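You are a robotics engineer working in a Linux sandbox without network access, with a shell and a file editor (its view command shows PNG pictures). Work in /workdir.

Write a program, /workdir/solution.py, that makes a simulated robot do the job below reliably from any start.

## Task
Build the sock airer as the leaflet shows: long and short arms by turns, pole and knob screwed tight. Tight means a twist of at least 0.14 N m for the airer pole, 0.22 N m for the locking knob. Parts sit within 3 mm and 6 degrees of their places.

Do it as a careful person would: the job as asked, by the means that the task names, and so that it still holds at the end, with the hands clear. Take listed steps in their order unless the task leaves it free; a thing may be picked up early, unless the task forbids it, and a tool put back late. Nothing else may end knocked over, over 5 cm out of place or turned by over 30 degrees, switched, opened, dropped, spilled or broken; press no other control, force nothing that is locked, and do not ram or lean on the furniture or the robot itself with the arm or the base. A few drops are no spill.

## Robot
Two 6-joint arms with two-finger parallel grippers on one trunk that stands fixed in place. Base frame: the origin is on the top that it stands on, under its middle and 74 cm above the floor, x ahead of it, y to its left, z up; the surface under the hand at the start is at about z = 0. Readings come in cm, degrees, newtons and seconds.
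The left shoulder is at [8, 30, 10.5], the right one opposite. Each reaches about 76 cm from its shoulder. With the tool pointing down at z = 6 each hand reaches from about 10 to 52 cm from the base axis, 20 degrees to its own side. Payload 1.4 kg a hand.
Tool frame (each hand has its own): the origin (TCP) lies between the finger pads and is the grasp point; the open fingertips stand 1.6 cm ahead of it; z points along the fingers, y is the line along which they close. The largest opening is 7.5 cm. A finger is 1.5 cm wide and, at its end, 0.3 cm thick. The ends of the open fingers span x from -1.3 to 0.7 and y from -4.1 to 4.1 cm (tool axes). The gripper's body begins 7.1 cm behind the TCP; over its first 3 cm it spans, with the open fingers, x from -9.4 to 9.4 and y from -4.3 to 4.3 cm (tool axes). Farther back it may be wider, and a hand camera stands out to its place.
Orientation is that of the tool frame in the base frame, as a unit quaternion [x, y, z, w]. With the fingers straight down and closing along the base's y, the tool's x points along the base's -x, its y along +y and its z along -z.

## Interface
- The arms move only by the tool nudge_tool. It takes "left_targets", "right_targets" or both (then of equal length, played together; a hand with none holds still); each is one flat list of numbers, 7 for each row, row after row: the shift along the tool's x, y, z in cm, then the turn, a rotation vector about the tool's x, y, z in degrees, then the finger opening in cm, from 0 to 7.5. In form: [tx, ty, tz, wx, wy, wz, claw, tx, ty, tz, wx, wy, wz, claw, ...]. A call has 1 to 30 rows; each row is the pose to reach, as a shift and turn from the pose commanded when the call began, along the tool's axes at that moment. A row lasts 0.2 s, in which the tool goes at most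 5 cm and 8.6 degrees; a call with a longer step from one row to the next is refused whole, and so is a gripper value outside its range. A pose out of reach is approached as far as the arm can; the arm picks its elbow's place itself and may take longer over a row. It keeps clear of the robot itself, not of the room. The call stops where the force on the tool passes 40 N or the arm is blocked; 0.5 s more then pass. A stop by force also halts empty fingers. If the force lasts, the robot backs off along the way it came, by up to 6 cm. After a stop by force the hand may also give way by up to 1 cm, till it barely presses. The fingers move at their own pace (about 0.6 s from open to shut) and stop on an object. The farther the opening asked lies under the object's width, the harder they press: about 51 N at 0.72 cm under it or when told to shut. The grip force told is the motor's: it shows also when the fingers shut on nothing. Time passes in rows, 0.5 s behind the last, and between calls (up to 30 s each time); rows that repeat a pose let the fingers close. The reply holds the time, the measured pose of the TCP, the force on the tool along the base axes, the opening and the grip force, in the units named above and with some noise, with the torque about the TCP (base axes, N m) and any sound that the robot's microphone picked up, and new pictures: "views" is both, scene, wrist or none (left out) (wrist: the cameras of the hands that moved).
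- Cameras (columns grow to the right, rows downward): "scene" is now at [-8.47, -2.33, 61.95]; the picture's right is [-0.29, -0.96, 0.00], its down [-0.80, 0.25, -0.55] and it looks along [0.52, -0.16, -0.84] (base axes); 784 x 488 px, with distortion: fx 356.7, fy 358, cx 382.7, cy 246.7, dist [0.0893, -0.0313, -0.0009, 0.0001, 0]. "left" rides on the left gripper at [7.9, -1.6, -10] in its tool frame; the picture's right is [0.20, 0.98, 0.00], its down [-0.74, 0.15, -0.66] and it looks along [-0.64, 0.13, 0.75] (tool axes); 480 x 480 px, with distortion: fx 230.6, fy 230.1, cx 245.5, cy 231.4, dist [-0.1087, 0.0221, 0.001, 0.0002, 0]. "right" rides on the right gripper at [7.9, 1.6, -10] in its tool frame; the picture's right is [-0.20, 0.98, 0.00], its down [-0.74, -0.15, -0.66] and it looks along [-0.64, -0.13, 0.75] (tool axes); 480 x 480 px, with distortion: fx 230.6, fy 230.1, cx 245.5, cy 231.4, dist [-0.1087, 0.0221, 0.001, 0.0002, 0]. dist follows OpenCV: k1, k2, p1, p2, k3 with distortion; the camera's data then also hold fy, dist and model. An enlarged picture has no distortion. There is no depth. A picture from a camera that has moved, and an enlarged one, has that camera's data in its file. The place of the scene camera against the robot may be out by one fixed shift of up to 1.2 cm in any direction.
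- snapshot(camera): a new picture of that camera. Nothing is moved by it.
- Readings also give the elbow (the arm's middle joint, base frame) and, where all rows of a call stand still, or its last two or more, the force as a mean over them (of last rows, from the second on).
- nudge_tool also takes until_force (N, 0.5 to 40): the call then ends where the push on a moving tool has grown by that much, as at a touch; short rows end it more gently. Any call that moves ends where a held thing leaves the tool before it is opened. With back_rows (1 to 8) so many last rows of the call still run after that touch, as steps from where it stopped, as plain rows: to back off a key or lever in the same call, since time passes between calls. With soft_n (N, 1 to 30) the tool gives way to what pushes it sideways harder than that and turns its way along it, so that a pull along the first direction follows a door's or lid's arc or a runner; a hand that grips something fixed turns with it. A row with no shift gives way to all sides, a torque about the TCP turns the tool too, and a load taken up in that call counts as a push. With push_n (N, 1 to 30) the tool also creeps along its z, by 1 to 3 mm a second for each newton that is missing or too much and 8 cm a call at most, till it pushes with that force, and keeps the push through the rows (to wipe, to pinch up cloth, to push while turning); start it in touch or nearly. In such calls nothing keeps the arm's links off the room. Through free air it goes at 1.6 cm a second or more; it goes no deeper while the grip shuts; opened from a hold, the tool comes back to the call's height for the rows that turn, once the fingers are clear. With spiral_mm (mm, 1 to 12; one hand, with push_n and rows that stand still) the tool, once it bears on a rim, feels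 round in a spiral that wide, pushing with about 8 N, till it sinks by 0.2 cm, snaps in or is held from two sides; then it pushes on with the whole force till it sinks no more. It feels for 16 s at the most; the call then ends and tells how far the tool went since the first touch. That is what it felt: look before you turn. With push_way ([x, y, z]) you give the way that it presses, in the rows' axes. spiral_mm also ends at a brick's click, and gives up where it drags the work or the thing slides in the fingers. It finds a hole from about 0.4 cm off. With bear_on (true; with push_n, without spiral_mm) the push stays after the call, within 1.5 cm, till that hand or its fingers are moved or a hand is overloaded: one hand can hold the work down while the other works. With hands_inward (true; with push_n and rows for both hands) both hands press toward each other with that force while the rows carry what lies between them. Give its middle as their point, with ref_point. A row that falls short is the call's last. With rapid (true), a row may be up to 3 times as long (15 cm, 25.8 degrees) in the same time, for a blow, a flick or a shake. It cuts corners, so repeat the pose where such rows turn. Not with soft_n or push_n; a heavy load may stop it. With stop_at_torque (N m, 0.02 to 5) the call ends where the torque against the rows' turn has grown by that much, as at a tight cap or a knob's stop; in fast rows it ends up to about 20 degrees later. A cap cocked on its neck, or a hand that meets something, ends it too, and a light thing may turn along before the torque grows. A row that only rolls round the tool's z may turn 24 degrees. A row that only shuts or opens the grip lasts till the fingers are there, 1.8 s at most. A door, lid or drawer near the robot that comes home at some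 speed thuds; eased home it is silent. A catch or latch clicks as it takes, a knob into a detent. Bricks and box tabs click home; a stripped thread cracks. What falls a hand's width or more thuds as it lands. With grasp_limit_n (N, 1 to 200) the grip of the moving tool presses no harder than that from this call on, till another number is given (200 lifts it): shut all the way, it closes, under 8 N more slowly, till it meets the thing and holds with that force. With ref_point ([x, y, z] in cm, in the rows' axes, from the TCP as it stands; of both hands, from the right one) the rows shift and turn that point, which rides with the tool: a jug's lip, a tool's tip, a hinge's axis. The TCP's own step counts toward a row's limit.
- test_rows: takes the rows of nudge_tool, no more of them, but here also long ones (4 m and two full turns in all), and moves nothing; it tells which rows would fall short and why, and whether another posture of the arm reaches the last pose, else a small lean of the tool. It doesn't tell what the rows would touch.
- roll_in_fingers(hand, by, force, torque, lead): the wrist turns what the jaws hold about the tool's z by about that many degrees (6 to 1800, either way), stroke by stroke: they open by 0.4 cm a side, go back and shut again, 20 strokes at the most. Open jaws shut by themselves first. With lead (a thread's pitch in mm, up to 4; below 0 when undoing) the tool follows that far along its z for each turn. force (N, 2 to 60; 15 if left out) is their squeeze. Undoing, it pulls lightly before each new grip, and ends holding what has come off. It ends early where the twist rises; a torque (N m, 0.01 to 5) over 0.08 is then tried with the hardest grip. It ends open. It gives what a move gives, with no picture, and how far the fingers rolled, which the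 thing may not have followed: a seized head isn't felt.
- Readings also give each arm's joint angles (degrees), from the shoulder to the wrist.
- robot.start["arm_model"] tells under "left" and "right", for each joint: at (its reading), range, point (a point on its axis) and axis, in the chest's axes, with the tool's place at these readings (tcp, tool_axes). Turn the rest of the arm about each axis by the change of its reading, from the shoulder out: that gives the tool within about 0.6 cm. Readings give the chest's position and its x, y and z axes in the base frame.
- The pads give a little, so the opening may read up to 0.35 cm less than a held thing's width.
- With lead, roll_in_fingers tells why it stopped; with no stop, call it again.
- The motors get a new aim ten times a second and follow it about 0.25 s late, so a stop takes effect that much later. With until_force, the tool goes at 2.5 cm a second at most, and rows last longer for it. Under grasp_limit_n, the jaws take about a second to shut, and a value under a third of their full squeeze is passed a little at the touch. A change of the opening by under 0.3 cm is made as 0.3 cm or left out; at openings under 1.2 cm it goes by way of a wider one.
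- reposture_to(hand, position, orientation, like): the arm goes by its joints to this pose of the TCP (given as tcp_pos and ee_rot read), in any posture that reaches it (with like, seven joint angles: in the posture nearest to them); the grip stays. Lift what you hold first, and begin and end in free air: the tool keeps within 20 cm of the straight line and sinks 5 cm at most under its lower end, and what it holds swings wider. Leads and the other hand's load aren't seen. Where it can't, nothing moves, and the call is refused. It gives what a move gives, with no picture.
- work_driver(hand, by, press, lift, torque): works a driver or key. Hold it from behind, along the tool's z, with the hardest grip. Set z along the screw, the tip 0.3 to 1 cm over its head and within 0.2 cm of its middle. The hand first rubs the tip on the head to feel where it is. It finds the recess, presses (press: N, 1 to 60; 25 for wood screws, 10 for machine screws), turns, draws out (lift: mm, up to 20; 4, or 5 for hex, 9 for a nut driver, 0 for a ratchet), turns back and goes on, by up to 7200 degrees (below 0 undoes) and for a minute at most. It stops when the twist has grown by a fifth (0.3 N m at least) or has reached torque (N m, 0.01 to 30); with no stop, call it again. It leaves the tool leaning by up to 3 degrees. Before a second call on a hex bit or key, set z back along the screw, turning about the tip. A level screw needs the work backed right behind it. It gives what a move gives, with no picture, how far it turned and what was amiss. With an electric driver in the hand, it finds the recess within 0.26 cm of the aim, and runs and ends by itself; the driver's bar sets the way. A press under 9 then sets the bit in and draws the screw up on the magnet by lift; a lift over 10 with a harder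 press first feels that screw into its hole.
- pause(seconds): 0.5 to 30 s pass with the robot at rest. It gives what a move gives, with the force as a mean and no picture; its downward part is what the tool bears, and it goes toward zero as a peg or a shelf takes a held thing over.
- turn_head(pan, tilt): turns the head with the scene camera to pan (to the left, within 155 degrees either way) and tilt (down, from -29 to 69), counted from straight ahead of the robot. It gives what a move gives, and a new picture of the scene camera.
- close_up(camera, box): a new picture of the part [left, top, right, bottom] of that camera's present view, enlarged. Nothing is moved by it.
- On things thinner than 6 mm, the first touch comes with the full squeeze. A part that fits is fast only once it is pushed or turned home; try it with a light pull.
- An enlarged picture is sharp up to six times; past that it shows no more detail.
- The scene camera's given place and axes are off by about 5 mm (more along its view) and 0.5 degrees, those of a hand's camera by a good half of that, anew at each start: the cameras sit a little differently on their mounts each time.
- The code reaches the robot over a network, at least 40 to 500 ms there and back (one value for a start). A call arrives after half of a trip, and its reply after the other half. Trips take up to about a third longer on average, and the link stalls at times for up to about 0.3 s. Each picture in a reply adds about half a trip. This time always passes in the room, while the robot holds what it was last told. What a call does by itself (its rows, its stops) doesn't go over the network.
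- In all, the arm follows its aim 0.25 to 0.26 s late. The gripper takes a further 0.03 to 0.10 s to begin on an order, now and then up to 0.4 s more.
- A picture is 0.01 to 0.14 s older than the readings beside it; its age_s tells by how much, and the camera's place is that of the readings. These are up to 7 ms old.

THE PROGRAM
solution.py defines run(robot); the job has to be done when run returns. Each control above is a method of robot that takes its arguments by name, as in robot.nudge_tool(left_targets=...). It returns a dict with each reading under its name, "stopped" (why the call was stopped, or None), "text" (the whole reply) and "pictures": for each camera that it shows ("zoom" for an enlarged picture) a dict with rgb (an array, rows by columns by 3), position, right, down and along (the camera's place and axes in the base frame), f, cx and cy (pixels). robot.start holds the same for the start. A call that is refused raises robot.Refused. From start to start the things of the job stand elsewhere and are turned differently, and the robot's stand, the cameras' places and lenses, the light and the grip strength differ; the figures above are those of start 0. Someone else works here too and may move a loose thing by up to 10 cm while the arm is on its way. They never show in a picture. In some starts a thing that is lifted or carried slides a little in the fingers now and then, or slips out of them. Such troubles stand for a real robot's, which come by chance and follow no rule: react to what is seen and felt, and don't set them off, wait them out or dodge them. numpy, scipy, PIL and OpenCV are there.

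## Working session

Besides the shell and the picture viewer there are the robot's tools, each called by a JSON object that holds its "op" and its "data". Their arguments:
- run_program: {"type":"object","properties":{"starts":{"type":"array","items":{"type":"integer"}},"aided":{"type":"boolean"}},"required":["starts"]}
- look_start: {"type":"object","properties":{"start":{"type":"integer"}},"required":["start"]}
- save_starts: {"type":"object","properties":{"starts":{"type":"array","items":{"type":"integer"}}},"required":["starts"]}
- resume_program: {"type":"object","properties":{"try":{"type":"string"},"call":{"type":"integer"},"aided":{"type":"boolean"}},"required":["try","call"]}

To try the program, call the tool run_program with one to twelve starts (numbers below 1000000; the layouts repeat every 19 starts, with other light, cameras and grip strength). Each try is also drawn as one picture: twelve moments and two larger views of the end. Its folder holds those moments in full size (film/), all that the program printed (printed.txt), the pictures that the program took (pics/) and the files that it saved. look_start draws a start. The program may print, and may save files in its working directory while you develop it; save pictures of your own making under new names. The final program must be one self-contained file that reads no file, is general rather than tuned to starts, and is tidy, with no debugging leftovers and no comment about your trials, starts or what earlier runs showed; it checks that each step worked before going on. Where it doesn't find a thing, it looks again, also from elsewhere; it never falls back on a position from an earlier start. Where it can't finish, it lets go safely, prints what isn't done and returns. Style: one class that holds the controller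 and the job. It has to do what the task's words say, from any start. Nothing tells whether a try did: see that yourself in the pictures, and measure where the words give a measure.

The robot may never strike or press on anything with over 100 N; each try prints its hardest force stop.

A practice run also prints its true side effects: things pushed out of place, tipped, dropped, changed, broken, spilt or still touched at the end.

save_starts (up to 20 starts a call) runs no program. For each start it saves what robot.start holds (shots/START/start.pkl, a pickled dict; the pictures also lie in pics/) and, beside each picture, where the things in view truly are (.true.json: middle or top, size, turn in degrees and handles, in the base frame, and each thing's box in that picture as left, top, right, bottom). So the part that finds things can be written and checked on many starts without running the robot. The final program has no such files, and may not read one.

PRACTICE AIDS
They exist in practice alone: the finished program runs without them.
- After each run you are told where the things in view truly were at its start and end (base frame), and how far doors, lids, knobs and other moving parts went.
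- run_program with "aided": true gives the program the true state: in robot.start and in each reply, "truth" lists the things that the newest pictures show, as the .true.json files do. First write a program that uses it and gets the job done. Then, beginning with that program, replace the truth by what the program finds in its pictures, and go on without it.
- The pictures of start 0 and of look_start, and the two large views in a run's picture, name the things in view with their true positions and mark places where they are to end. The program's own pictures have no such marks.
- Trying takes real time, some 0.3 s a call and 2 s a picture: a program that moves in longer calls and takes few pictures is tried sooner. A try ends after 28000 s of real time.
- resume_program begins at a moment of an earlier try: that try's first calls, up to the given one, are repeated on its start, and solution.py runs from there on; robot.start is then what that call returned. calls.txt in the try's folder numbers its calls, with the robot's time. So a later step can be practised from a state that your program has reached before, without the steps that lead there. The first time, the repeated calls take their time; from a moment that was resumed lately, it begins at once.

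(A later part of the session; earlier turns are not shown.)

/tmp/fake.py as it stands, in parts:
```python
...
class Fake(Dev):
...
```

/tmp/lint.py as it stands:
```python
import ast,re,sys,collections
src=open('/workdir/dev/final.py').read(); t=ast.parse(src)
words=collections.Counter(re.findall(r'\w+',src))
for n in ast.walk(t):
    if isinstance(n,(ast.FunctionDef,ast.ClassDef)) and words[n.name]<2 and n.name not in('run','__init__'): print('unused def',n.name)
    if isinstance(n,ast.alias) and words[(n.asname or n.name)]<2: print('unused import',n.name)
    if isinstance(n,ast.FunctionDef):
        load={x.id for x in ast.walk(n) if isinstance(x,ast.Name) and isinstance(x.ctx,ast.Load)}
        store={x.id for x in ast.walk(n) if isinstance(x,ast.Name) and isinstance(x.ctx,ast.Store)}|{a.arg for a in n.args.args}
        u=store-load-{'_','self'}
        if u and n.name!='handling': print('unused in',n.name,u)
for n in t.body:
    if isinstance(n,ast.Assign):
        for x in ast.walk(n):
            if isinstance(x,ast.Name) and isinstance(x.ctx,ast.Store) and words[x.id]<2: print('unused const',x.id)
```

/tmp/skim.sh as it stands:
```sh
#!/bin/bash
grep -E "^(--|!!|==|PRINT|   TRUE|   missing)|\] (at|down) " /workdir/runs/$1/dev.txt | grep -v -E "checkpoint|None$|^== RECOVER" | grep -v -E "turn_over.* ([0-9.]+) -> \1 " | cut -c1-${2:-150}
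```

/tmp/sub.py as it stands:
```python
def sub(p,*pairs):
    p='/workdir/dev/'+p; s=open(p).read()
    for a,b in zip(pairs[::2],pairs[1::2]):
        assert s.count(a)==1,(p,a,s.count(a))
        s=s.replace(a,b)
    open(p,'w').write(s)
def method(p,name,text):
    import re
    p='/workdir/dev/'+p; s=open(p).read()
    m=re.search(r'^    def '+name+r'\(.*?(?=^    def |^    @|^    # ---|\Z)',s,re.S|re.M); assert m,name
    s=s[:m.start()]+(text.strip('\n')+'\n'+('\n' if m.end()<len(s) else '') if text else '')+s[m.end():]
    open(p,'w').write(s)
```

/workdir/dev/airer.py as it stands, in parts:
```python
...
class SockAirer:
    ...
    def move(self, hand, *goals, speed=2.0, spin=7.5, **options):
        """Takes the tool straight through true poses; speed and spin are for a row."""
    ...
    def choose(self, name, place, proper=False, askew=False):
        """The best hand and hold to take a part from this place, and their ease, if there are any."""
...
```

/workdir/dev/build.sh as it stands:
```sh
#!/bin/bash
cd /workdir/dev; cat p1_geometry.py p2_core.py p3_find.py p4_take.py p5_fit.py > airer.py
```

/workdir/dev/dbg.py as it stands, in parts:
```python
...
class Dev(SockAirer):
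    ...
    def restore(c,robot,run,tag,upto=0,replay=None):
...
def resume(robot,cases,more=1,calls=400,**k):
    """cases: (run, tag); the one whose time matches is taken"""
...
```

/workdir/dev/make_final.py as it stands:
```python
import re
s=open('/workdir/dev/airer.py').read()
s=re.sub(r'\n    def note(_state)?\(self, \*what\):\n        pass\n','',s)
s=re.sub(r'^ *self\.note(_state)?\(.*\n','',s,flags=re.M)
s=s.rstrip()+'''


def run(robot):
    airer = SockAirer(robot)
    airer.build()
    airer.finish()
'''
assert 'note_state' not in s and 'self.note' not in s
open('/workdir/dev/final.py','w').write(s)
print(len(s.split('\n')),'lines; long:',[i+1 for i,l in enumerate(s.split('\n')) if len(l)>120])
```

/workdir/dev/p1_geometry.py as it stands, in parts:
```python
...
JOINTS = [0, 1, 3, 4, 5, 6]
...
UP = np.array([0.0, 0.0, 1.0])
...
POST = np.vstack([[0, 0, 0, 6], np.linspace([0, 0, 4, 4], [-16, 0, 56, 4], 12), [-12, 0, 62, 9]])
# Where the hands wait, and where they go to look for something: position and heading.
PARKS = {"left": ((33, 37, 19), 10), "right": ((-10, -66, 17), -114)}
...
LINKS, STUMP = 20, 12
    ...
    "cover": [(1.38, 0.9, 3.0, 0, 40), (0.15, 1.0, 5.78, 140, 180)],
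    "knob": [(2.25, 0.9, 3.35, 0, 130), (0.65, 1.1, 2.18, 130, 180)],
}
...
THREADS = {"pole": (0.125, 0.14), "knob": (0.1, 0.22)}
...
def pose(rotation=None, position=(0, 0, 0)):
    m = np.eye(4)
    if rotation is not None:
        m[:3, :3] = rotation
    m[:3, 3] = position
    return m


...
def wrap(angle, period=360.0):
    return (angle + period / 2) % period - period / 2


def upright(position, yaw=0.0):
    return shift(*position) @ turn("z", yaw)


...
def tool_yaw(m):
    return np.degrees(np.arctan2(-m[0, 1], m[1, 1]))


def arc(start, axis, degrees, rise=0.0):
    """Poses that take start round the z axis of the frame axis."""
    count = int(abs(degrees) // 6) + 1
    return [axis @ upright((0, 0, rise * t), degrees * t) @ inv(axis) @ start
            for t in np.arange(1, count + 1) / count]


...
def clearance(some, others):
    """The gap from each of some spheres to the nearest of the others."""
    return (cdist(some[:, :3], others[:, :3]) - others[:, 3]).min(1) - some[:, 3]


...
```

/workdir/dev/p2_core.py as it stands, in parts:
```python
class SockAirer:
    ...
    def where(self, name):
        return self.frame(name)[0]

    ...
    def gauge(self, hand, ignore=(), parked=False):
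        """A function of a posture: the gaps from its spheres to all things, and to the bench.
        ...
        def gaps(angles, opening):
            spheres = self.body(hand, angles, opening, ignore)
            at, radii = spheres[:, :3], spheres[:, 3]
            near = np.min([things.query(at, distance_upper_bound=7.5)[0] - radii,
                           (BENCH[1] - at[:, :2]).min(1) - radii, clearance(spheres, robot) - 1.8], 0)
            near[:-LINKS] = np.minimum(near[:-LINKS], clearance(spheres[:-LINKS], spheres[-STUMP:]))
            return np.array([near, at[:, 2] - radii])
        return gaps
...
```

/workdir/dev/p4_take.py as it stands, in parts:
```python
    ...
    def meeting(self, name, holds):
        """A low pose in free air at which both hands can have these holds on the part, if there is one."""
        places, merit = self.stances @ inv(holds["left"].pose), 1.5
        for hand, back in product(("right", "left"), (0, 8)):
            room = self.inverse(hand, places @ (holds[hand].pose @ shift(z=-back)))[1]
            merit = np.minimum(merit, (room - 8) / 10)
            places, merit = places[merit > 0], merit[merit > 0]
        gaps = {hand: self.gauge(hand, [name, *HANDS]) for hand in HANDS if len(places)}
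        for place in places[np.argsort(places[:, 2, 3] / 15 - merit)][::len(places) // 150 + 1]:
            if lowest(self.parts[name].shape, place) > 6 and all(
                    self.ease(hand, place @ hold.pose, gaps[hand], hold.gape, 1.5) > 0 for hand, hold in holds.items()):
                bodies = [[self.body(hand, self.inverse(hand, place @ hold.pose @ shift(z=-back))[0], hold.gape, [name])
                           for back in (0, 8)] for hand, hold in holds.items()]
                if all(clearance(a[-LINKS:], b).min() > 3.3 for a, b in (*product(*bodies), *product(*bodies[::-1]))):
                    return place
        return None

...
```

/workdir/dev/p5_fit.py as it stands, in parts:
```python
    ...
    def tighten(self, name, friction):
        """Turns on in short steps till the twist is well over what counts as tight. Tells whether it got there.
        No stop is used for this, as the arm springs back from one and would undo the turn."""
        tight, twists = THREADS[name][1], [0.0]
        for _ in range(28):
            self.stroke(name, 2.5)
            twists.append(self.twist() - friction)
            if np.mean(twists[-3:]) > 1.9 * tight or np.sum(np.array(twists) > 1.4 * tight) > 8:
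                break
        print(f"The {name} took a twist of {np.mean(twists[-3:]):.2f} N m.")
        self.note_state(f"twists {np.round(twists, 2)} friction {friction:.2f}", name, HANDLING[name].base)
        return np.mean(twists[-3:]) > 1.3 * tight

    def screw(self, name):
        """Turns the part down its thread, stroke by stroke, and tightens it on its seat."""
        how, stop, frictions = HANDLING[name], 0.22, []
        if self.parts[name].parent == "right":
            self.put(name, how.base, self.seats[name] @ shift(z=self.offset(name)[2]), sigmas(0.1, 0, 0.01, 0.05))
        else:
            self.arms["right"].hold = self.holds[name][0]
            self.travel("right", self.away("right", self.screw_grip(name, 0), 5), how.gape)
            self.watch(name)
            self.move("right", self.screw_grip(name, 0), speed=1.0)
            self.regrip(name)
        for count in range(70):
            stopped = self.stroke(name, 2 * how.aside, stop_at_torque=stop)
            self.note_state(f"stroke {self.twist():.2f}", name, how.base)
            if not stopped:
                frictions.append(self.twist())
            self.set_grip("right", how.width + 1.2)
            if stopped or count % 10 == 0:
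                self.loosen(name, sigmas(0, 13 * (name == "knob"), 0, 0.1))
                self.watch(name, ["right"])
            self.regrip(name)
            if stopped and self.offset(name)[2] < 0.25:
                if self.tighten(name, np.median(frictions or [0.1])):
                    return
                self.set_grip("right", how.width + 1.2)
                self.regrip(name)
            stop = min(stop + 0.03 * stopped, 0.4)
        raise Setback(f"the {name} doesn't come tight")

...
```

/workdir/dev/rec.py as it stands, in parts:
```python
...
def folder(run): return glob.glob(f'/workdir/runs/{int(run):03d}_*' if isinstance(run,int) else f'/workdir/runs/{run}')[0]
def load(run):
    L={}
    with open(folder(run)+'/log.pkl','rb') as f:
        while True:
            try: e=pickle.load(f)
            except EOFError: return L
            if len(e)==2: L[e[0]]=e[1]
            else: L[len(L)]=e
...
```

```bash
cd /workdir/dev; cat > /tmp/e3.py <<'E'
import sys; sys.path.insert(0,'/tmp')
from sub import *
sub('p1_geometry.py',
"""(0.65, 1.1, 2.18, 130, 180)],""","""(0.3, 1.1, 2.18, 130, 150), (0.55, 1.1, 2.18, 160, 180)],""",
"""# Where the hands wait""","""# Half the size of the plate under each arm, and how far the robot keeps its hands from it.
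PLATE, PLATE_GAP = np.array([3.6, 10.0, 2.0]), 3.9
# Where the hands wait""")
sub('p2_core.py',
"""            near[:-LINKS] = np.minimum(near[:-LINKS], clearance(spheres[:-LINKS], spheres[-STUMP:]))
""","""            beyond = abs(at[:, None] - [arm.points[0] * (1 - UP) for arm in self.arms.values()]) - PLATE
            plates = norm(np.maximum(beyond, 0), axis=2).min(1) - radii - PLATE_GAP
            near[:-LINKS] = np.min([near, plates, clearance(spheres, spheres[-STUMP:])], 0)[:-LINKS]
""")
E
python /tmp/e3.py; ./build.sh; cat > /tmp/c8.py <<'E'
import sys; sys.path.insert(0,'/tmp')
from fake import *
L=rec.load('048_start206'); s=Fake.restore(None,'048_start206','end'); x=s.x.copy(); s.x[:]=0
g=s.gauge('right',['hub'])
print([g(np.array(L[n][2]['right_joint angles'])[JOINTS],7.45)[0,:-6].min().round(1) for n in (307,336,368,396,421,447,471)])
s.x[:]=x; s.arms['right'].barred=[]; c=s.choose('hub',s.where('hub')); print(c and (c.hand,c.ease,c.hold.pose.round(2)))
E
python /tmp/c8.py; /tmp/skim.sh 048_start206 150 | sed -n '/pole is fitted/,/another way/p' | grep -v -E "missing|turn_over|cover"
```

```text
[np.float64(0.1), np.float64(0.1), np.float64(0.2), np.float64(-0.1), np.float64(0.2), np.float64(0.4), np.float64(0.2)]
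None
PRINT The pole is fitted.
-- pick hub right from None mid [43.1 14.6  1.6] lean 0 low 0.0 x [ 0.96 -0.27 -0.  ] hold [-0.2 -0.2  2.3] tilt 30 proper 
[171] at hub right dev [-0.01 -0.09 -0.09] [ 0.4 -0.2  0.5] sd 0.08 F[-6.1, -6.1, 0.7] Tz -0.04 o7.5 g0.0 
!! INJECT drop hub mid [ 44.3 -10.9  22.2] lean 3 low 20.5 x [ 0.81 -0.59  0.02]
PRINT Setback: injected drop.
-- identify hub scene: mid [ 43.3 -10.9   2.4] lean 163 low 0.1 x [-1.    0.03 -0.01]
   TRUE airer hub [42.7, -10.9, 2.4] 134.0 163 [-0.3, 5.1]
-- pick hub left from None mid [ 43.3 -10.9   2.4] lean 163 low 0.1 x [-1.    0.03 -0.01] hold [0.2 0.2 0.9] tilt 160  
[204] at hub left dev [0.04 0.04 0.  ] [0.1 0.2 0. ] sd 0.22 F[-4.6, 6.0, 0.4] Tz -0.07 o7.5 g0.0 
-- stand left hub False
!! INJECT drop hub mid [46.8 -5.4 11.3] lean 130 low 8.1 x [-0.94 -0.33  0.04]
PRINT Setback: injected drop.
-- identify hub scene: mid [50.8 -9.7  1.7] lean 180 low 0.1 x [-1.    0.09  0.  ]
   TRUE airer hub [50.3, -9.8, 1.6] 130.0 180 [0.0, 3.2]
-- pick hub right from None mid [50.8 -9.7  1.7] lean 180 low 0.1 x [-1.    0.09  0.  ] hold [ 0.4 -0.2  1.1] tilt 140  
[238] at hub right dev [-0.12 -0.05  0.04] [-0.  -0.2  0.1] sd 0.12 F[2.4, 0.5, 0.3] Tz -0.05 o7.27 g0.0 
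-- stand right hub False
-- pick hub left from right mid [12.5 -3.5 16.5] lean 101 low 13.5 x [ 0.63 -0.78  0.01] hold [-0.3 -0.3  2.3] tilt 35 proper 
[254] at hub left dev [-0.05  0.06  0.01] [ 0.1 -0.2  0.2] sd 0.22 F[0.9, 0.9, 3.1] Tz -0.04 o7.27 g0.0 
PRINT Setback: the left arm was stopped in row 14 (left hand): the held thing left the tool; the commanded pose is now the measured one.
   TRUE airer hub [3.3, -14.7, 2.9] -45.0 90 [-0.1, 6.0]
-- identify hub scene: mid [  3.1 -15.3   3.1] lean 90 low 0.3 x [ 0.04 -0.05 -1.  ]
-- make_room hub -0.00 False
-- pick hub right from None mid [  3.1 -15.3   3.1] lean 90 low 0.3 x [ 0.04 -0.05 -1.  ] hold [-0.7  0.2  1.5] tilt 100  
PRINT The hub has to be taken another way.
```

```bash
cd /workdir; cat > /tmp/c9.py <<'E'
import sys; sys.path.insert(0,'/workdir/dev')
import rec,re,numpy as np
for run in sys.argv[1:]:
    L=rec.load(run); last=None; ln=0; out=[]
    tags={int(m.group(1)):m.group(2) for l in open(rec.folder(run)+'/dev.txt') if (m:=re.match(r'\[(\d+)\] ((?!fit)\w+ \S+ \S+)',l))}
    for n,(name,kw,r,_) in L.items():
        if isinstance(r,str): continue
        T=[t for t in r.get('truth') or [] if 'foot' in t['name'] or 'pole' in t['name'] and abs(t['centre'][2]-12.8)<0.35]
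        if T:
            c=np.array(T[-1]['centre'][:2])
            if last is not None and abs(c-last).max()>0.05: out.append(f'{ln}-{n} {(c-last).round(1).tolist()} {[tags[k] for k in tags if ln<k<=n][:1]}')
            last=c; ln=n
    print(run,*out[:9],sep='\n   ')
E
python /tmp/c9.py 048_start200 048_start203 048_start204 048_start201 048_start205 048_start208
```

```text
048_start200
   642-643 [-0.1, 0.0] []
   647-648 [-0.1, -0.1] []
   648-649 [-0.2, 0.1] []
048_start203
   44-45 [-0.4, 0.4] ['stroke 0.04 pole']
   45-46 [-0.1, 0.0] []
   81-82 [0.1, 0.0] []
   760-761 [-0.1, 0.0] []
048_start204
   715-716 [-0.1, 0.0] []
   829-830 [-0.2, 0.0] ['stroke -0.21 knob']
048_start201
   90-91 [0.0, -0.1] ['stroke 0.07 pole']
   727-728 [-0.1, 0.0] []
048_start205
   706-707 [-0.1, 0.0] []
048_start208
   768-769 [-0.1, 0.0] []
```

```bash
cd /workdir; grep -h twists runs/048_start200/dev.txt runs/048_start204/dev.txt | cut -c1-260; cat > /tmp/c10.py <<'E'
import sys; sys.path.insert(0,'/workdir/dev')
import rec,re,numpy as np
L=rec.load(sys.argv[1])
for n in range(int(sys.argv[2]),int(sys.argv[3])):
    name,kw,r,_=L[n]
    if name=='nudge_tool':
        T=[(t['centre'],t['yaw'],t['tilt']) for t in r.get('truth') or [] if 'foot' in t['name'] or 'pole' in t['name']]
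        print(n,len(kw['right_targets'])//7,r['right_tcp_pos'],r['right_contact_force'],r['right_wrist_torque'],T)
E
python /tmp/c10.py 048_start200 634 652; python /tmp/c10.py 048_start203 34 50; grep -E "^\[(3[0-9]|4[0-9])\] (watch|crept)" runs/048_start203/dev.txt | cut -c1-120
```

```text
[116] twists [0.   0.18 0.31 0.29 0.36] friction 0.08 pole off [-0.01  0.01  0.06] [   0.1   -0.1 -105.6] sd 0.01 F[-0.9, -1.6, -0.8] Tz 0.44 o2.38 g34.8 
[653] twists [0.   0.25 0.09 0.19 0.22 0.25 0.25 0.28 0.35 0.39 0.28 0.3  0.37 0.37 0.37 0.31 0.36 0.4  0.48] friction 0.13 knob off [-0.01 -0.01  0.07] [ -0.   -0.  -75.4] sd 0.02 F[0.8, -2.5, 2.0] Tz 0.58 o3.25 g36.0 
[187] twists [0.   0.23 0.24 0.18 0.34 0.28 0.54] friction 0.08 pole off [ 0.02 -0.    0.07] [ -0.    0.1 -15. ] sd 0.02 F[2.0, -3.0, 3.2] Tz 0.62 o2.39 g35.0 
[851] twists [0.   0.25 0.16 0.2  0.25 0.32 0.27 0.28 0.28 0.4  0.3  0.26 0.49 0.35 0.33 0.44 0.45 0.59] friction 0.11 knob off [-0.   -0.    0.08] [  0.   -0.1 -89.6] sd 0.02 F[1.6, -2.9, 3.6] Tz 0.68 o3.25 g35.1 
634 8 [32.77, -18.13, 24.53] [-2.5, 2.4, -4.7] [-0.04, -0.05, -0.08] [([33.0, -18.0, 12.8], -84.0, 0), ([33.0, -18.0, 2.3], -90.0, 0)]
635 1 [32.68, -18.03, 24.53] [-4.2, 0.8, -0.3] [-0.16, 0.01, -0.07] [([33.0, -18.0, 12.8], -84.0, 0), ([33.0, -18.0, 2.3], -90.0, 0)]
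636 1 [32.56, -17.94, 24.6] [4.9, -1.5, 4.8] [-0.08, 0.37, 0.35] [([33.0, -18.0, 12.8], -86.0, 0), ([33.0, -18.0, 2.3], -90.0, 0)]
637 1 [32.51, -17.89, 24.62] [4.5, -0.7, 2.9] [0.06, 0.25, 0.2] [([33.0, -18.0, 12.8], -86.0, 0), ([33.0, -18.0, 2.3], -90.0, 0)]
638 1 [32.49, -17.9, 24.59] [4.3, -1.0, 3.4] [-0.06, 0.19, 0.3] [([33.0, -18.0, 12.8], -86.0, 0), ([33.0, -18.0, 2.3], -90.0, 0)]
639 1 [32.48, -17.86, 24.61] [3.4, -1.4, 1.7] [0.07, 0.05, 0.33] [([33.0, -18.0, 12.8], -86.0, 0), ([33.0, -18.0, 2.3], -90.0, 0)]
640 1 [32.47, -17.85, 24.63] [3.2, -1.3, 0.0] [0.13, -0.01, 0.36] [([33.0, -18.0, 12.8], -86.0, 0), ([33.0, -18.0, 2.3], -90.0, 0)]
641 1 [32.45, -17.83, 24.61] [4.2, -1.4, 1.8] [0.17, -0.02, 0.36] [([33.0, -18.0, 12.8], -86.0, 0), ([33.0, -18.0, 2.3], -90.0, 0)]
642 1 [32.44, -17.8, 24.62] [5.6, -1.4, 1.7] [0.25, 0.08, 0.38] [([33.0, -18.0, 12.8], -86.0, 0), ([33.0, -18.0, 2.3], -90.0, 0)]
643 1 [32.34, -17.77, 24.62] [1.7, -3.0, -1.3] [0.3, 0.36, 0.46] [([32.9, -18.0, 12.8], -86.0, 0), ([32.9, -18.0, 2.3], -91.0, 0)]
644 1 [32.33, -17.76, 24.62] [3.4, -2.5, 4.4] [-0.03, 0.41, 0.49] [([32.9, -18.0, 12.8], -86.0, 0), ([32.9, -18.0, 2.3], -91.0, 0)]
645 1 [32.34, -17.73, 24.61] [0.3, -2.2, 0.6] [0.13, 0.01, 0.39] [([32.9, -18.0, 12.8], -86.0, 0), ([32.9, -18.0, 2.3], -91.0, 0)]
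646 1 [32.3, -17.71, 24.62] [0.5, -2.4, -1.0] [0.1, 0.07, 0.41] [([32.9, -18.0, 12.8], -86.0, 0), ([32.9, -18.0, 2.3], -91.0, 0)]
647 1 [32.3, -17.68, 24.63] [3.9, -2.2, 2.7] [0.19, 0.05, 0.48] [([32.9, -18.0, 12.8], -86.0, 0), ([32.9, -18.0, 2.3], -91.0, 0)]
648 1 [32.16, -17.64, 24.6] [1.2, -2.8, 2.4] [0.4, -0.07, 0.47] [([32.8, -18.0, 12.8], -88.0, 0), ([32.8, -18.1, 2.3], -92.0, 0)]
649 1 [32.07, -17.57, 24.57] [-0.8, -2.9, 3.2] [0.28, 0.0, 0.47] [([32.7, -18.0, 12.8], -89.0, 0), ([32.6, -18.0, 2.3], -93.0, 0)]
650 1 [32.02, -17.52, 24.56] [-2.2, -2.8, 2.1] [0.15, -0.01, 0.42] [([32.6, -17.9, 12.8], -90.0, 0), ([32.6, -18.0, 2.3], -94.0, 0)]
651 1 [31.99, -17.5, 24.56] [1.5, -2.0, 5.6] [0.01, 0.12, 0.47] [([32.6, -17.9, 12.8], -90.0, 0), ([32.6, -18.0, 2.3], -94.0, 0)]
34 4 [33.04, -16.99, 17.22] [1.9, -1.1, 2.1] [0.0, 0.03, 0.04] [([32.8, -18.0, 14.9], 13.0, 1), ([33.0, -18.0, 2.3], -90.0, 0)]
37 1 [33.15, -17.06, 16.92] [3.0, 0.8, 2.0] [-0.08, 0.0, 0.0] [([32.9, -17.9, 14.5], 13.0, 1), ([33.0, -18.0, 2.3], -90.0, 0)]
38 1 [33.23, -17.06, 16.72] [-1.3, -0.2, -2.7] [-0.04, -0.04, -0.06] [([32.9, -17.9, 14.3], 12.0, 0), ([33.0, -18.0, 2.3], -90.0, 0)]
39 1 [33.16, -17.11, 16.51] [2.5, 0.6, 1.9] [-0.02, 0.01, -0.05] [([32.9, -17.9, 14.1], 12.0, 0), ([33.0, -18.0, 2.3], -90.0, 0)]
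40 1 [33.23, -17.01, 16.48] [-1.0, 0.0, 1.4] [0.0, 0.05, 0.01] [([33.0, -17.9, 14.1], 12.0, 0), ([33.0, -18.0, 2.3], -90.0, 0)]
41 1 [33.17, -17.05, 16.36] [3.3, 1.0, 1.4] [-0.05, 0.06, 0.02] [([32.9, -17.9, 14.0], 13.0, 0), ([33.0, -18.0, 2.3], -90.0, 0)]
42 4 [33.21, -17.01, 15.82] [2.7, 0.3, 1.6] [-0.05, 0.06, -0.01] [([33.0, -17.9, 13.4], 13.0, 1), ([33.0, -18.0, 2.3], -90.0, 0)]
45 14 [33.45, -17.79, 15.54] [-4.0, -5.9, -4.3] [0.24, -0.64, 0.07] [([32.6, -17.6, 13.3], -87.0, 0), ([32.6, -17.6, 2.3], -95.0, 0)]
46 1 [33.45, -17.79, 15.56] [1.3, 1.2, 1.1] [-0.03, -0.02, -0.05] [([32.5, -17.6, 13.3], -88.0, 0), ([32.5, -17.6, 2.3], -95.0, 0)]
48 15 [33.35, -17.23, 16.03] [-4.2, -0.4, -2.9] [-0.06, -0.01, -0.09] [([32.5, -17.6, 13.3], -86.0, 0), ([32.5, -17.6, 2.3], -95.0, 0)]
49 1 [33.06, -17.57, 15.97] [1.7, -0.1, -0.4] [0.01, 0.02, -0.06] [([32.5, -17.6, 13.3], -86.0, 0), ([32.5, -17.6, 2.3], -95.0, 0)]
[33] watch pole off [-1.56 -0.02  3.94] [-1.4  1.2  0.9] sd 0.05 F[1.6, -1.0, 0.8] Tz -0.09 o2.32 g32.4 
[36] watch pole off [-0.02  0.28  2.07] [0.6 1.  0.8] sd 0.01 F[1.9, -1.1, 2.1] Tz 0.04 o2.32 g32.0 
[41] crept pole off [0.01 0.05 1.18] [0.  0.1 0. ] sd 0.05 F[3.3, 1.0, 1.4] Tz 0.02 o2.32 g32.1 
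[44] watch pole off [-0.03  0.    0.65] [-0.1  0.6  0.1] sd 0.01 F[2.7, 0.3, 1.6] Tz -0.01 o2.32 g32.9 
[47] watch pole off [-0.01  0.01  0.53] [   0.    -0.1 -100.3] sd 0.02 F[1.3, 1.2, 1.1] Tz -0.05 o3.73 g0.0 
```

```bash
cd /workdir/dev; sed -n '/^def arc/,/^def between/p' p1_geometry.py; cat > /tmp/e4.py <<'E'
import sys; sys.path.insert(0,'/tmp')
from sub import *
method('p5_fit.py','stroke','''
    def stroke(self, name, grip, degrees, **options):
        """Turns a part on clockwise along its thread, keeping to the circle of the pose in which it was gripped."""
        lead, before = THREADS[name][0] / 360, tool_yaw(self.where("right"))
        total = wrap(tool_yaw(grip) - before) + degrees
        stopped = self.move("right", *arc(grip, self.where("pole"), -total, -lead * total)[-int(degrees / 4) - 1:],
                            spin=8.0, **options)
        turned = wrap(before - tool_yaw(self.where("right")))
        self.parts[name].pose = self.parts[name].pose @ upright((0, 0, -lead * turned), -turned)
        return stopped
''')
E
grep "checkpoint knob" ../runs/048_start20[045]/dev.txt
```

```text
def arc(start, axis, degrees, rise=0.0):
    """Poses that take start round the z axis of the frame axis."""
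    count = int(abs(degrees) // 6) + 1
    return [axis @ upright((0, 0, rise * t), degrees * t) @ inv(axis) @ start
            for t in np.arange(1, count + 1) / count]


def between(a, b, t):
../runs/048_start200/dev.txt:== checkpoint knob call 495 t=714.9
../runs/048_start204/dev.txt:== checkpoint knob call 693 t=1096.0
../runs/048_start205/dev.txt:== checkpoint knob call 556 t=910.6
```

```bash
cd /workdir/dev; cat > /tmp/e4.py <<'E'
import sys; sys.path.insert(0,'/tmp')
from sub import *
method('p5_fit.py','stroke','''
    def stroke(self, name, grip, degrees, **options):
        """Turns a part on clockwise along its thread, keeping to the circle of the pose in which it was gripped."""
        lead, axis = THREADS[name][0] / 360, self.where("pole")
        start = arc(grip, axis, wrap(tool_yaw(self.where("right")) - tool_yaw(grip)))[-1]
        stopped = self.move("right", *arc(start, axis, -degrees, -lead * degrees), spin=8.0, **options)
        turned = wrap(tool_yaw(start) - tool_yaw(self.where("right")))
        self.parts[name].pose = self.parts[name].pose @ upright((0, 0, -lead * turned), -turned)
        return stopped
''')
sub('p5_fit.py',
"tight, twists = THREADS[name][1], [0.0]","tight, grip, twists = THREADS[name][1], self.where(\"right\"), [0.0]",
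"self.stroke(name, 2.5)","self.stroke(name, grip, 2.5)",
"self.stroke(name, 2 * how.aside,","self.stroke(name, self.where(\"right\"), 2 * how.aside,")
sub('p4_take.py',
"""        for place in places[np.argsort(places[:, 2, 3] / 15 - merit)][::len(places) // 150 + 1]:
""","""        costs = (places[:, 2, 3] + np.maximum(26 - places[:, 0, 3], 0)) / 15 - merit
        for place in places[np.argsort(costs)][::len(places) // 150 + 1]:
""",
"A low pose in free air at which","A low pose over the bench at which")
E
python /tmp/e4.py; ./build.sh; cd ..; cat > solution.py <<'E'
import sys; sys.path.insert(0,'/workdir/dev')
from dbg import *
def run(robot): resume(robot,[('048_start200','knob'),('048_start204','knob'),('048_start202','rec446')],more=1,calls=400)
E
grep "checkpoint" runs/048_start202/dev.txt | sed -n '12,15p'
```

```text
== checkpoint knob call 435 t=638.5
== checkpoint rec447 call 447 t=660.9
== checkpoint knob call 460 t=668.4
== checkpoint rec469 call 469 t=699.2
```

```bash
cd /workdir; sed -i 's/rec446/rec447/' solution.py
```

```text
(no output)
```

{"op": "resume_program", "data": {"try": "048_start200", "call": 495, "aided": true}}

```text
start 200: the program ran to its end; ended at 1044 s after 161 calls; force stops 0; side effects: none; picture: runs/049_start200/film.png
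truly, at the start (base frame, cm): airer hub middle [50.8, 15.0, 1.6], turned -21.0 degrees; long airer arm middle [29.4, 17.6, 3.0], turned 0.0 degrees; long airer arm middle [29.4, 13.2, 3.0], turned 0.0 degrees; long airer arm middle [29.4, 8.8, 3.0], turned 0.0 degrees; long airer arm middle [29.4, 4.4, 3.0], turned 0.0 degrees; short airer arm middle [27.6, -40.4, 3.0], turned 0.0 degrees; short airer arm middle [27.6, -44.8, 3.0], turned 0.0 degrees; short airer arm middle [27.6, -49.2, 3.0], turned 0.0 degrees; short airer arm middle [27.6, -53.6, 3.0], turned 0.0 degrees; hub cover middle [36.9, -1.3, 0.7], turned 10.0 degrees; airer pole middle [47.5, -55.5, 10.4], turned -90.0 degrees; locking knob middle [50.5, -44.1, 2.6], turned 47.0 degrees; airer foot middle [33.0, -18.0, 2.3], turned -90.0 degrees
truly, at the end (base frame, cm): airer hub middle [32.9, -18.0, 18.0], turned 24.0 degrees; long airer arm middle [36.2, -10.2, 18.6], turned 67.0 degrees; long airer arm middle [40.7, -21.2, 18.6], turned -23.0 degrees; long airer arm middle [29.7, -25.7, 18.6], turned -113.0 degrees; long airer arm middle [25.2, -14.8, 18.6], turned 157.0 degrees; short airer arm middle [30.4, -11.8, 18.6], turned 112.0 degrees; short airer arm middle [26.8, -20.5, 18.6], turned -158.0 degrees; short airer arm middle [35.4, -24.1, 18.6], turned -68.0 degrees; short airer arm middle [39.1, -15.5, 18.6], turned 22.0 degrees; hub cover middle [33.0, -18.0, 20.4], turned 12.0 degrees; airer pole middle [33.0, -18.0, 12.8], turned -86.0 degrees; locking knob middle [33.0, -18.0, 22.6], turned 58.0 degrees
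048_start200 knob 0.20000000000004547
The knob took a twist of 0.45 N m.
The airer is built.
real 504 cpu 17
```

{"op": "resume_program", "data": {"try": "048_start204", "call": 693, "aided": true}}

```text
start 204: the program ran to its end; ended at 1429 s after 161 calls; force stops 0; side effects: none; picture: runs/050_start204/film.png
truly, at the start (base frame, cm): airer hub middle [42.4, 6.5, 1.6], turned -67.0 degrees; long airer arm middle [29.4, 17.6, 3.0], turned 0.0 degrees; long airer arm middle [29.4, 13.2, 3.0], turned 0.0 degrees; long airer arm middle [29.4, 8.8, 3.0], turned 0.0 degrees; long airer arm middle [29.4, 4.4, 3.0], turned 0.0 degrees; short airer arm middle [27.6, -40.4, 3.0], turned 0.0 degrees; short airer arm middle [27.6, -44.8, 3.0], turned 0.0 degrees; short airer arm middle [27.6, -49.2, 3.0], turned 0.0 degrees; short airer arm middle [27.6, -53.6, 3.0], turned 0.0 degrees; hub cover middle [35.0, 27.2, 0.7], turned -168.0 degrees; airer pole middle [47.5, -55.5, 10.4], turned -90.0 degrees; locking knob middle [39.0, -34.8, 1.6], turned -172.0 degrees; airer foot middle [33.0, -18.0, 2.3], turned -90.0 degrees
truly, at the end (base frame, cm): airer hub middle [33.0, -18.0, 18.0], turned -156.0 degrees; long airer arm middle [36.1, -10.3, 18.6], turned 68.0 degrees; long airer arm middle [40.7, -21.3, 18.6], turned -23.0 degrees; long airer arm middle [29.8, -25.8, 18.6], turned -112.0 degrees; long airer arm middle [25.2, -14.9, 18.6], turned 158.0 degrees; short airer arm middle [30.4, -11.9, 18.6], turned 112.0 degrees; short airer arm middle [26.8, -20.6, 18.6], turned -157.0 degrees; short airer arm middle [35.5, -24.2, 18.6], turned -68.0 degrees; short airer arm middle [39.1, -15.5, 18.6], turned 23.0 degrees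; hub cover middle [32.9, -18.0, 20.4], turned 31.0 degrees; airer pole middle [32.9, -18.0, 12.8], turned -50.0 degrees; locking knob middle [32.9, -18.0, 22.6], turned 153.0 degrees
048_start204 knob 0.40000000000009095
The knob took a twist of 0.43 N m.
The airer is built.
real 559 cpu 16
```

{"op": "resume_program", "data": {"try": "048_start202", "call": 447, "aided": true}}

```text
start 202: the program ran to its end; ended at 1084 s after 210 calls; force stops 0; side effects: none; picture: runs/051_start202/film.png
truly, at the start (base frame, cm): airer hub middle [45.9, 9.9, 1.6], turned 0.0 degrees; long airer arm middle [24.4, 12.6, 3.0], turned 0.0 degrees; long airer arm middle [24.4, 8.2, 3.0], turned 0.0 degrees; long airer arm middle [24.4, 3.8, 3.0], turned 0.0 degrees; long airer arm middle [24.4, -0.6, 3.0], turned 0.0 degrees; short airer arm middle [22.6, -45.4, 3.0], turned 0.0 degrees; short airer arm middle [22.6, -49.8, 3.0], turned 0.0 degrees; short airer arm middle [22.6, -54.2, 3.0], turned 0.0 degrees; short airer arm middle [22.6, -58.6, 3.0], turned 0.0 degrees; hub cover middle [32.1, 18.4, 0.7], turned 169.0 degrees; airer pole middle [42.5, -60.5, 10.4], turned -90.0 degrees; locking knob middle [33.6, -39.7, 1.6], turned -121.0 degrees; leaflet middle [53.6, -20.2, 13.3], turned -98.0 degrees; airer foot middle [28.0, -23.0, 2.3], turned -90.0 degrees
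truly, at the end (base frame, cm): airer hub middle [27.9, -23.1, 18.0], turned 61.0 degrees; long airer arm middle [32.1, -15.8, 18.6], turned 60.0 degrees; long airer arm middle [35.2, -27.3, 18.6], turned -31.0 degrees; long airer arm middle [23.7, -30.3, 18.6], turned -120.0 degrees; long airer arm middle [20.6, -18.9, 18.6], turned 150.0 degrees; short airer arm middle [26.2, -16.6, 18.6], turned 105.0 degrees; short airer arm middle [21.5, -24.8, 18.6], turned -165.0 degrees; short airer arm middle [29.6, -29.5, 18.6], turned -76.0 degrees; short airer arm middle [34.3, -21.4, 18.6], turned 14.0 degrees; hub cover middle [27.9, -23.0, 20.4], turned 101.0 degrees; airer pole middle [27.9, -23.1, 12.8], turned 20.0 degrees; locking knob middle [27.9, -23.1, 22.6], turned 24.0 degrees
048_start202 rec447 0.0
Setback: resumed.
The knob took a twist of 0.44 N m.
The airer is built.
real 656 cpu 41
```

```bash
cd /workdir/dev; ls; cat build.sh; ./build.sh; python make_final.py; python /tmp/lint.py; wc -l final.py; diff final.py fallback_045.py | wc -l
```

```text
__pycache__
airer.py
airer_027.py
airer_035.py
airer_042.py
airer_045.py
airer_048.py
bak
build.sh
c2.py
calib.py
calib2.py
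dbg.py
ex.py
fallback_024.py
fallback_042.py
fallback_045.py
final.py
fing.py
fing2.py
geo.py
kerr.pkl
kerr.py
kin.py
kreg.py
make_final.py
p1_geometry.py
p1_v1.py
p2_core.py
p2_v1.py
p3_find.py
p3_job.py
p3_v1.py
p4_take.py
p5_fit.py
par.pkl
reach.py
rec.py
s007.py
s010.py
sol_dev.py
sol_drops.py
#!/bin/bash
cd /workdir/dev; cat p1_geometry.py p2_core.py p3_find.py p4_take.py p5_fit.py > airer.py
2006 lines; long: []
2005 final.py
69
```

```bash
cd /workdir/dev; diff fallback_045.py final.py | head -300; cat /tmp/fake19.py | head -60
```

```text
31a32,33
> # Half the size of the plate under each arm, and how far the robot keeps its hands from it.
> PLATE, PLATE_GAP = np.array([3.6, 10.0, 2.0]), 3.9
74c76
<     "knob": [(2.25, 0.9, 3.35, 0, 130), (0.65, 1.1, 2.18, 130, 180)],
---
>     "knob": [(2.25, 0.9, 3.35, 0, 130), (0.3, 1.1, 2.18, 130, 150), (0.55, 1.1, 2.18, 160, 180)],
1004c1006,1008
<             near[:-LINKS] = np.minimum(near[:-LINKS], clearance(spheres[:-LINKS], spheres[-STUMP:]))
---
>             beyond = abs(at[:, None] - [arm.points[0] * (1 - UP) for arm in self.arms.values()]) - PLATE
>             plates = norm(np.maximum(beyond, 0), axis=2).min(1) - radii - PLATE_GAP
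>             near[:-LINKS] = np.min([near, plates, clearance(spheres, spheres[-STUMP:])], 0)[:-LINKS]
1558c1562
<         """A low pose in free air at which both hands can have these holds on the part, if there is one."""
---
>         """A low pose over the bench at which both hands can have these holds on the part, if there is one."""
1565c1569,1570
<         for place in places[np.argsort(places[:, 2, 3] / 15 - merit)][::len(places) // 150 + 1]:
---
>         costs = (places[:, 2, 3] + np.maximum(26 - places[:, 0, 3], 0)) / 15 - merit
>         for place in places[np.argsort(costs)][::len(places) // 150 + 1]:
1726,1729c1731,1735
<     def stroke(self, name, degrees, **options):
<         """Turns the gripped part clockwise, following its thread."""
<         lead, start = THREADS[name][0] / 360, self.where("right")
<         stopped = self.move("right", *arc(start, self.where("pole"), -degrees, -lead * degrees), spin=8.0, **options)
---
>     def stroke(self, name, grip, degrees, **options):
>         """Turns a part on clockwise along its thread, keeping to the circle of the pose in which it was gripped."""
>         lead, axis = THREADS[name][0] / 360, self.where("pole")
>         start = arc(grip, axis, wrap(tool_yaw(self.where("right")) - tool_yaw(grip)))[-1]
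>         stopped = self.move("right", *arc(start, axis, -degrees, -lead * degrees), spin=8.0, **options)
1734c1740,1741
<     def regrip(self, name, force):
---
>     def regrip(self, name):
>         """Takes the open hand back round the part and shuts it, centred so that it doesn't drag the airer."""
1737c1744,1747
<         if abs(self.set_grip("right", 0, force) - HANDLING[name].width) > 0.4:
---
>         for _ in range(2):
>             if norm((self.where("right") - grip)[:3, 3]) > 0.25:
>                 self.move("right", grip)
>         if abs(self.set_grip("right", 0, 35) - HANDLING[name].width) > 0.4:
1743c1753
<         tight, twists = THREADS[name][1], [0.0]
---
>         tight, grip, twists = THREADS[name][1], self.where("right"), [0.0]
1745c1755
<             self.stroke(name, 2.5)
---
>             self.stroke(name, grip, 2.5)
1762c1772
<             self.regrip(name, 35)
---
>             self.regrip(name)
1764c1774
<             stopped = self.stroke(name, 2 * how.aside, stop_at_torque=stop)
---
>             stopped = self.stroke(name, self.where("right"), 2 * how.aside, stop_at_torque=stop)
1771c1781
<             self.regrip(name, 35)
---
>             self.regrip(name)
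1776c1786
<                 self.regrip(name, 35)
---
>                 self.regrip(name)
import sys; sys.path.insert(0,'/tmp')
from fake import *
import airer,json,glob; airer.print=lambda *a:None
def world(k):
    runs={0:"020_start0",**{(n%19):f"021_start{n}" for n in range(100,112)},**{(n%19):f"023_start{n}" for n in (112,113,114,115,116,117,118,119,123,126,127,130)}}
    if k in runs:
        s=Fake.restore(None,runs[k],'pole')
        if all(n in s.parts for n in ORDER): return s
    s=Fake.restore(None,runs.get(k,'020_start0'),'pole')
    T=json.load(open(glob.glob(f'/workdir/shots/{k}/pics/*scene.true.json')[0]))['things']; cnt={'long':0,'short':0}
    for t in T:
        nm=t['name']; c=t['centre']
        if 'arm' in nm:
            kind=nm.split()[0]; cnt[kind]+=1; s.put(f'{kind} {cnt[kind]}',None,shift(c[0]-ARM_LENGTH[kind]/2,c[1],RACK_TOP))
        elif 'leaf' not in nm:
            kind='cover' if 'cover' in nm else nm.split()[-1]
            s.put(kind,None,upright((c[0],c[1],t['foot_top_z'][0]),t['yaw']*(kind=='hub')) if t["tilt"]<5 else shift(c[0],c[1],0)@laid(s.shapes[kind],turn("y",t["tilt"])))
    for kind in ARM_LENGTH:
        middle=np.mean([s.where(n) for n in ARMS if kind in n],0); s.put('rack '+kind,None,upright((*middle[:2,3],0)))
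    s.put('board',None,upright((*s.where('pole')[:2,3],0))@shift(y=7.5))
    return s
def go(s):
    while len(s.done)<len(ORDER):
        n=s.next_part(); seq=[]; pick=Fake.pick.__get__(s); s.pick=lambda h,nm,ho:(seq.append(h[0].upper() if s.parts[nm].parent else h[0]),pick(h,nm,ho))
        mr=Fake.make_room.__get__(s); s.make_room=lambda nm,e:(seq.append(f'({e:.1f})' if e<0.45 else ''),mr(nm,e))[1]
        t=time.time(); s.cur=n; s.minroom=99; s.rows=s.top=s.ncarry=0
        try: SockAirer.mount(s,n)
        except Setback as e: print('FAIL',n,e,seq); return
        print(f'{n[0]+n[-1]}:{"".join(seq)} {s.ncarry}r {time.time()-t:.0f}s',end=' | ',flush=True)
    s.finish(); print()
if __name__=='__main__':
    for k in map(int,sys.argv[1:]):
        print(k,end=' ')
        go(world(k))
```

```bash
cd /workdir/dev; cp final.py fallback_052.py; cp final.py ../solution.py; nproc; for g in "0 1 2 3 4" "5 6 7 8 9" "10 11 12 13 14" "15 16 17 18"; do (OMP_NUM_THREADS=1 timeout 560 python /tmp/fake19.py $g > "/tmp/dry_${g%% *}.txt" 2>&1 &) ; done; sleep 400; cat /tmp/dry_0.txt /tmp/dry_5.txt /tmp/dry_10.txt /tmp/dry_15.txt | sed -E 's/ [0-9]+r [0-9]+s//g' | cut -c1-200
```

```text
2
0 pe:r | hb:lr | l4:r | l2:r | l3:r | l1:r | s1:r | s3:r | s4:r | s2:r | cr:lr | kb:r | 
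1 pe:r | hb:lr | l4:r | l1:r | l3:r | l2:r | s1:r | s2:r | s4:r | s3:r | cr:r | kb:r | 
2 pe:r | hb:r | l4:r | l1:r | l3:r | l2:r | s1:r | s2:r | s3:r | s4:r | cr:lr | kb:r | 
3 pe:r | 5 pe:r | hb:r | l4:r | l3:r | l2:r | l1:r | s1:r | s2:r | s3:r | s4:r | cr:r | kb:r | 
6 pe:r | hb:lr | l4:r | l3:r | l1:r | l2:r | s1:r | s2:r | s4:r | s3:r | cr:r | kb:r | 
7 pe:r | hb:r | l3:r | l1:r | l4:r | l2:r | s1:r | s4:r | s2:r | s3:r | cr:r | kb:r | 
8 pe:r | hb:r | l3:r | l4:r | l2:r | l1:r | s1:r | s2:r | 10 pe:r | hb:lr | l4:r | l2:r | l1:r | l3:r | s3:r | s1:r | s2:r | s4:r | cr:r | kb:r | 
11 pe:r | hb:lr | l3:r | l1:r | l4:r | l2:r | s1:r | s2:r | s3:r | s4:r | cr:r | kb:r | 
12 pe:r | hb:r | l4:r | l3:r | l2:r | l1:r | s1:r | s3:r | s2:r | s4:r | cr:(0.3)r | kb:r | 
13 pe:r | hb:r | l4:r | l3:r | l2:r | 15 pe:r | hb:r | l4:r | l1:r | l2:r | l3:r | s1:r | s4:r | s3:r | s2:r | cr:r | kb:r | 
16 pe:r | hb:r | l4:r | l3:r | l1:r | l2:r | s1:r | s4:r | s2:r | s3:r | cr:r | kb:rr | 
17 pe:r | hb:r | l4:r | l3:r | l1:r | l2:r | s1:r | s2:r | s3:r | s4:r | cr:r | kb:r | 
18 pe:r | hb:lr | l4:r | l3:r | l1:r | l2:r | s1:r | s2:r | 
```

```bash
sleep 165; cat /tmp/dry_0.txt /tmp/dry_5.txt /tmp/dry_10.txt /tmp/dry_15.txt | sed -E 's/ [0-9]+r [0-9]+s//g' | cut -c1-200 | grep -E '^(3|4|8|9|13|14|18) |FAIL'; pgrep -f fake19 | wc -l; cmp /workdir/solution.py /workdir/dev/final.py && echo same
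```

```text
3 pe:r | hb:lr | l4:r | l3:r | l1:r | l2:r | s1:r | s2:r | s4:r | s3:r | cr:r | kb:r | 
4 pe:r | hb:r | l4:r | l3:r | l2:r | l1:r | s1:r | s2:r | s4:r | s3:r | cr:lr | kb:r | 
8 pe:r | hb:r | l3:r | l4:r | l2:r | l1:r | s1:r | s2:r | s4:r | s3:r | cr:r | kb:r | 
9 pe:r | hb:r | l4:r | l3:r | l2:r | l1:r | s2:r | s1:r | s3:r | s4:r | cr:r | kb:r | 
13 pe:r | hb:r | l4:r | l3:r | l2:r | l1:r | s4:r | s3:r | s2:r | s1:r | cr:lr | kb:rr | 
14 pe:r | hb:r | l4:r | l2:r | l3:r | l1:r | s1:r | s2:r | s3:r | s4:r | cr:lr | kb:r | 
18 pe:r | hb:lr | l4:r | l3:r | l1:r | l2:r | s1:r | s2:r | s3:r | s4:r | cr:r | kb:rLr | 
0
same
```

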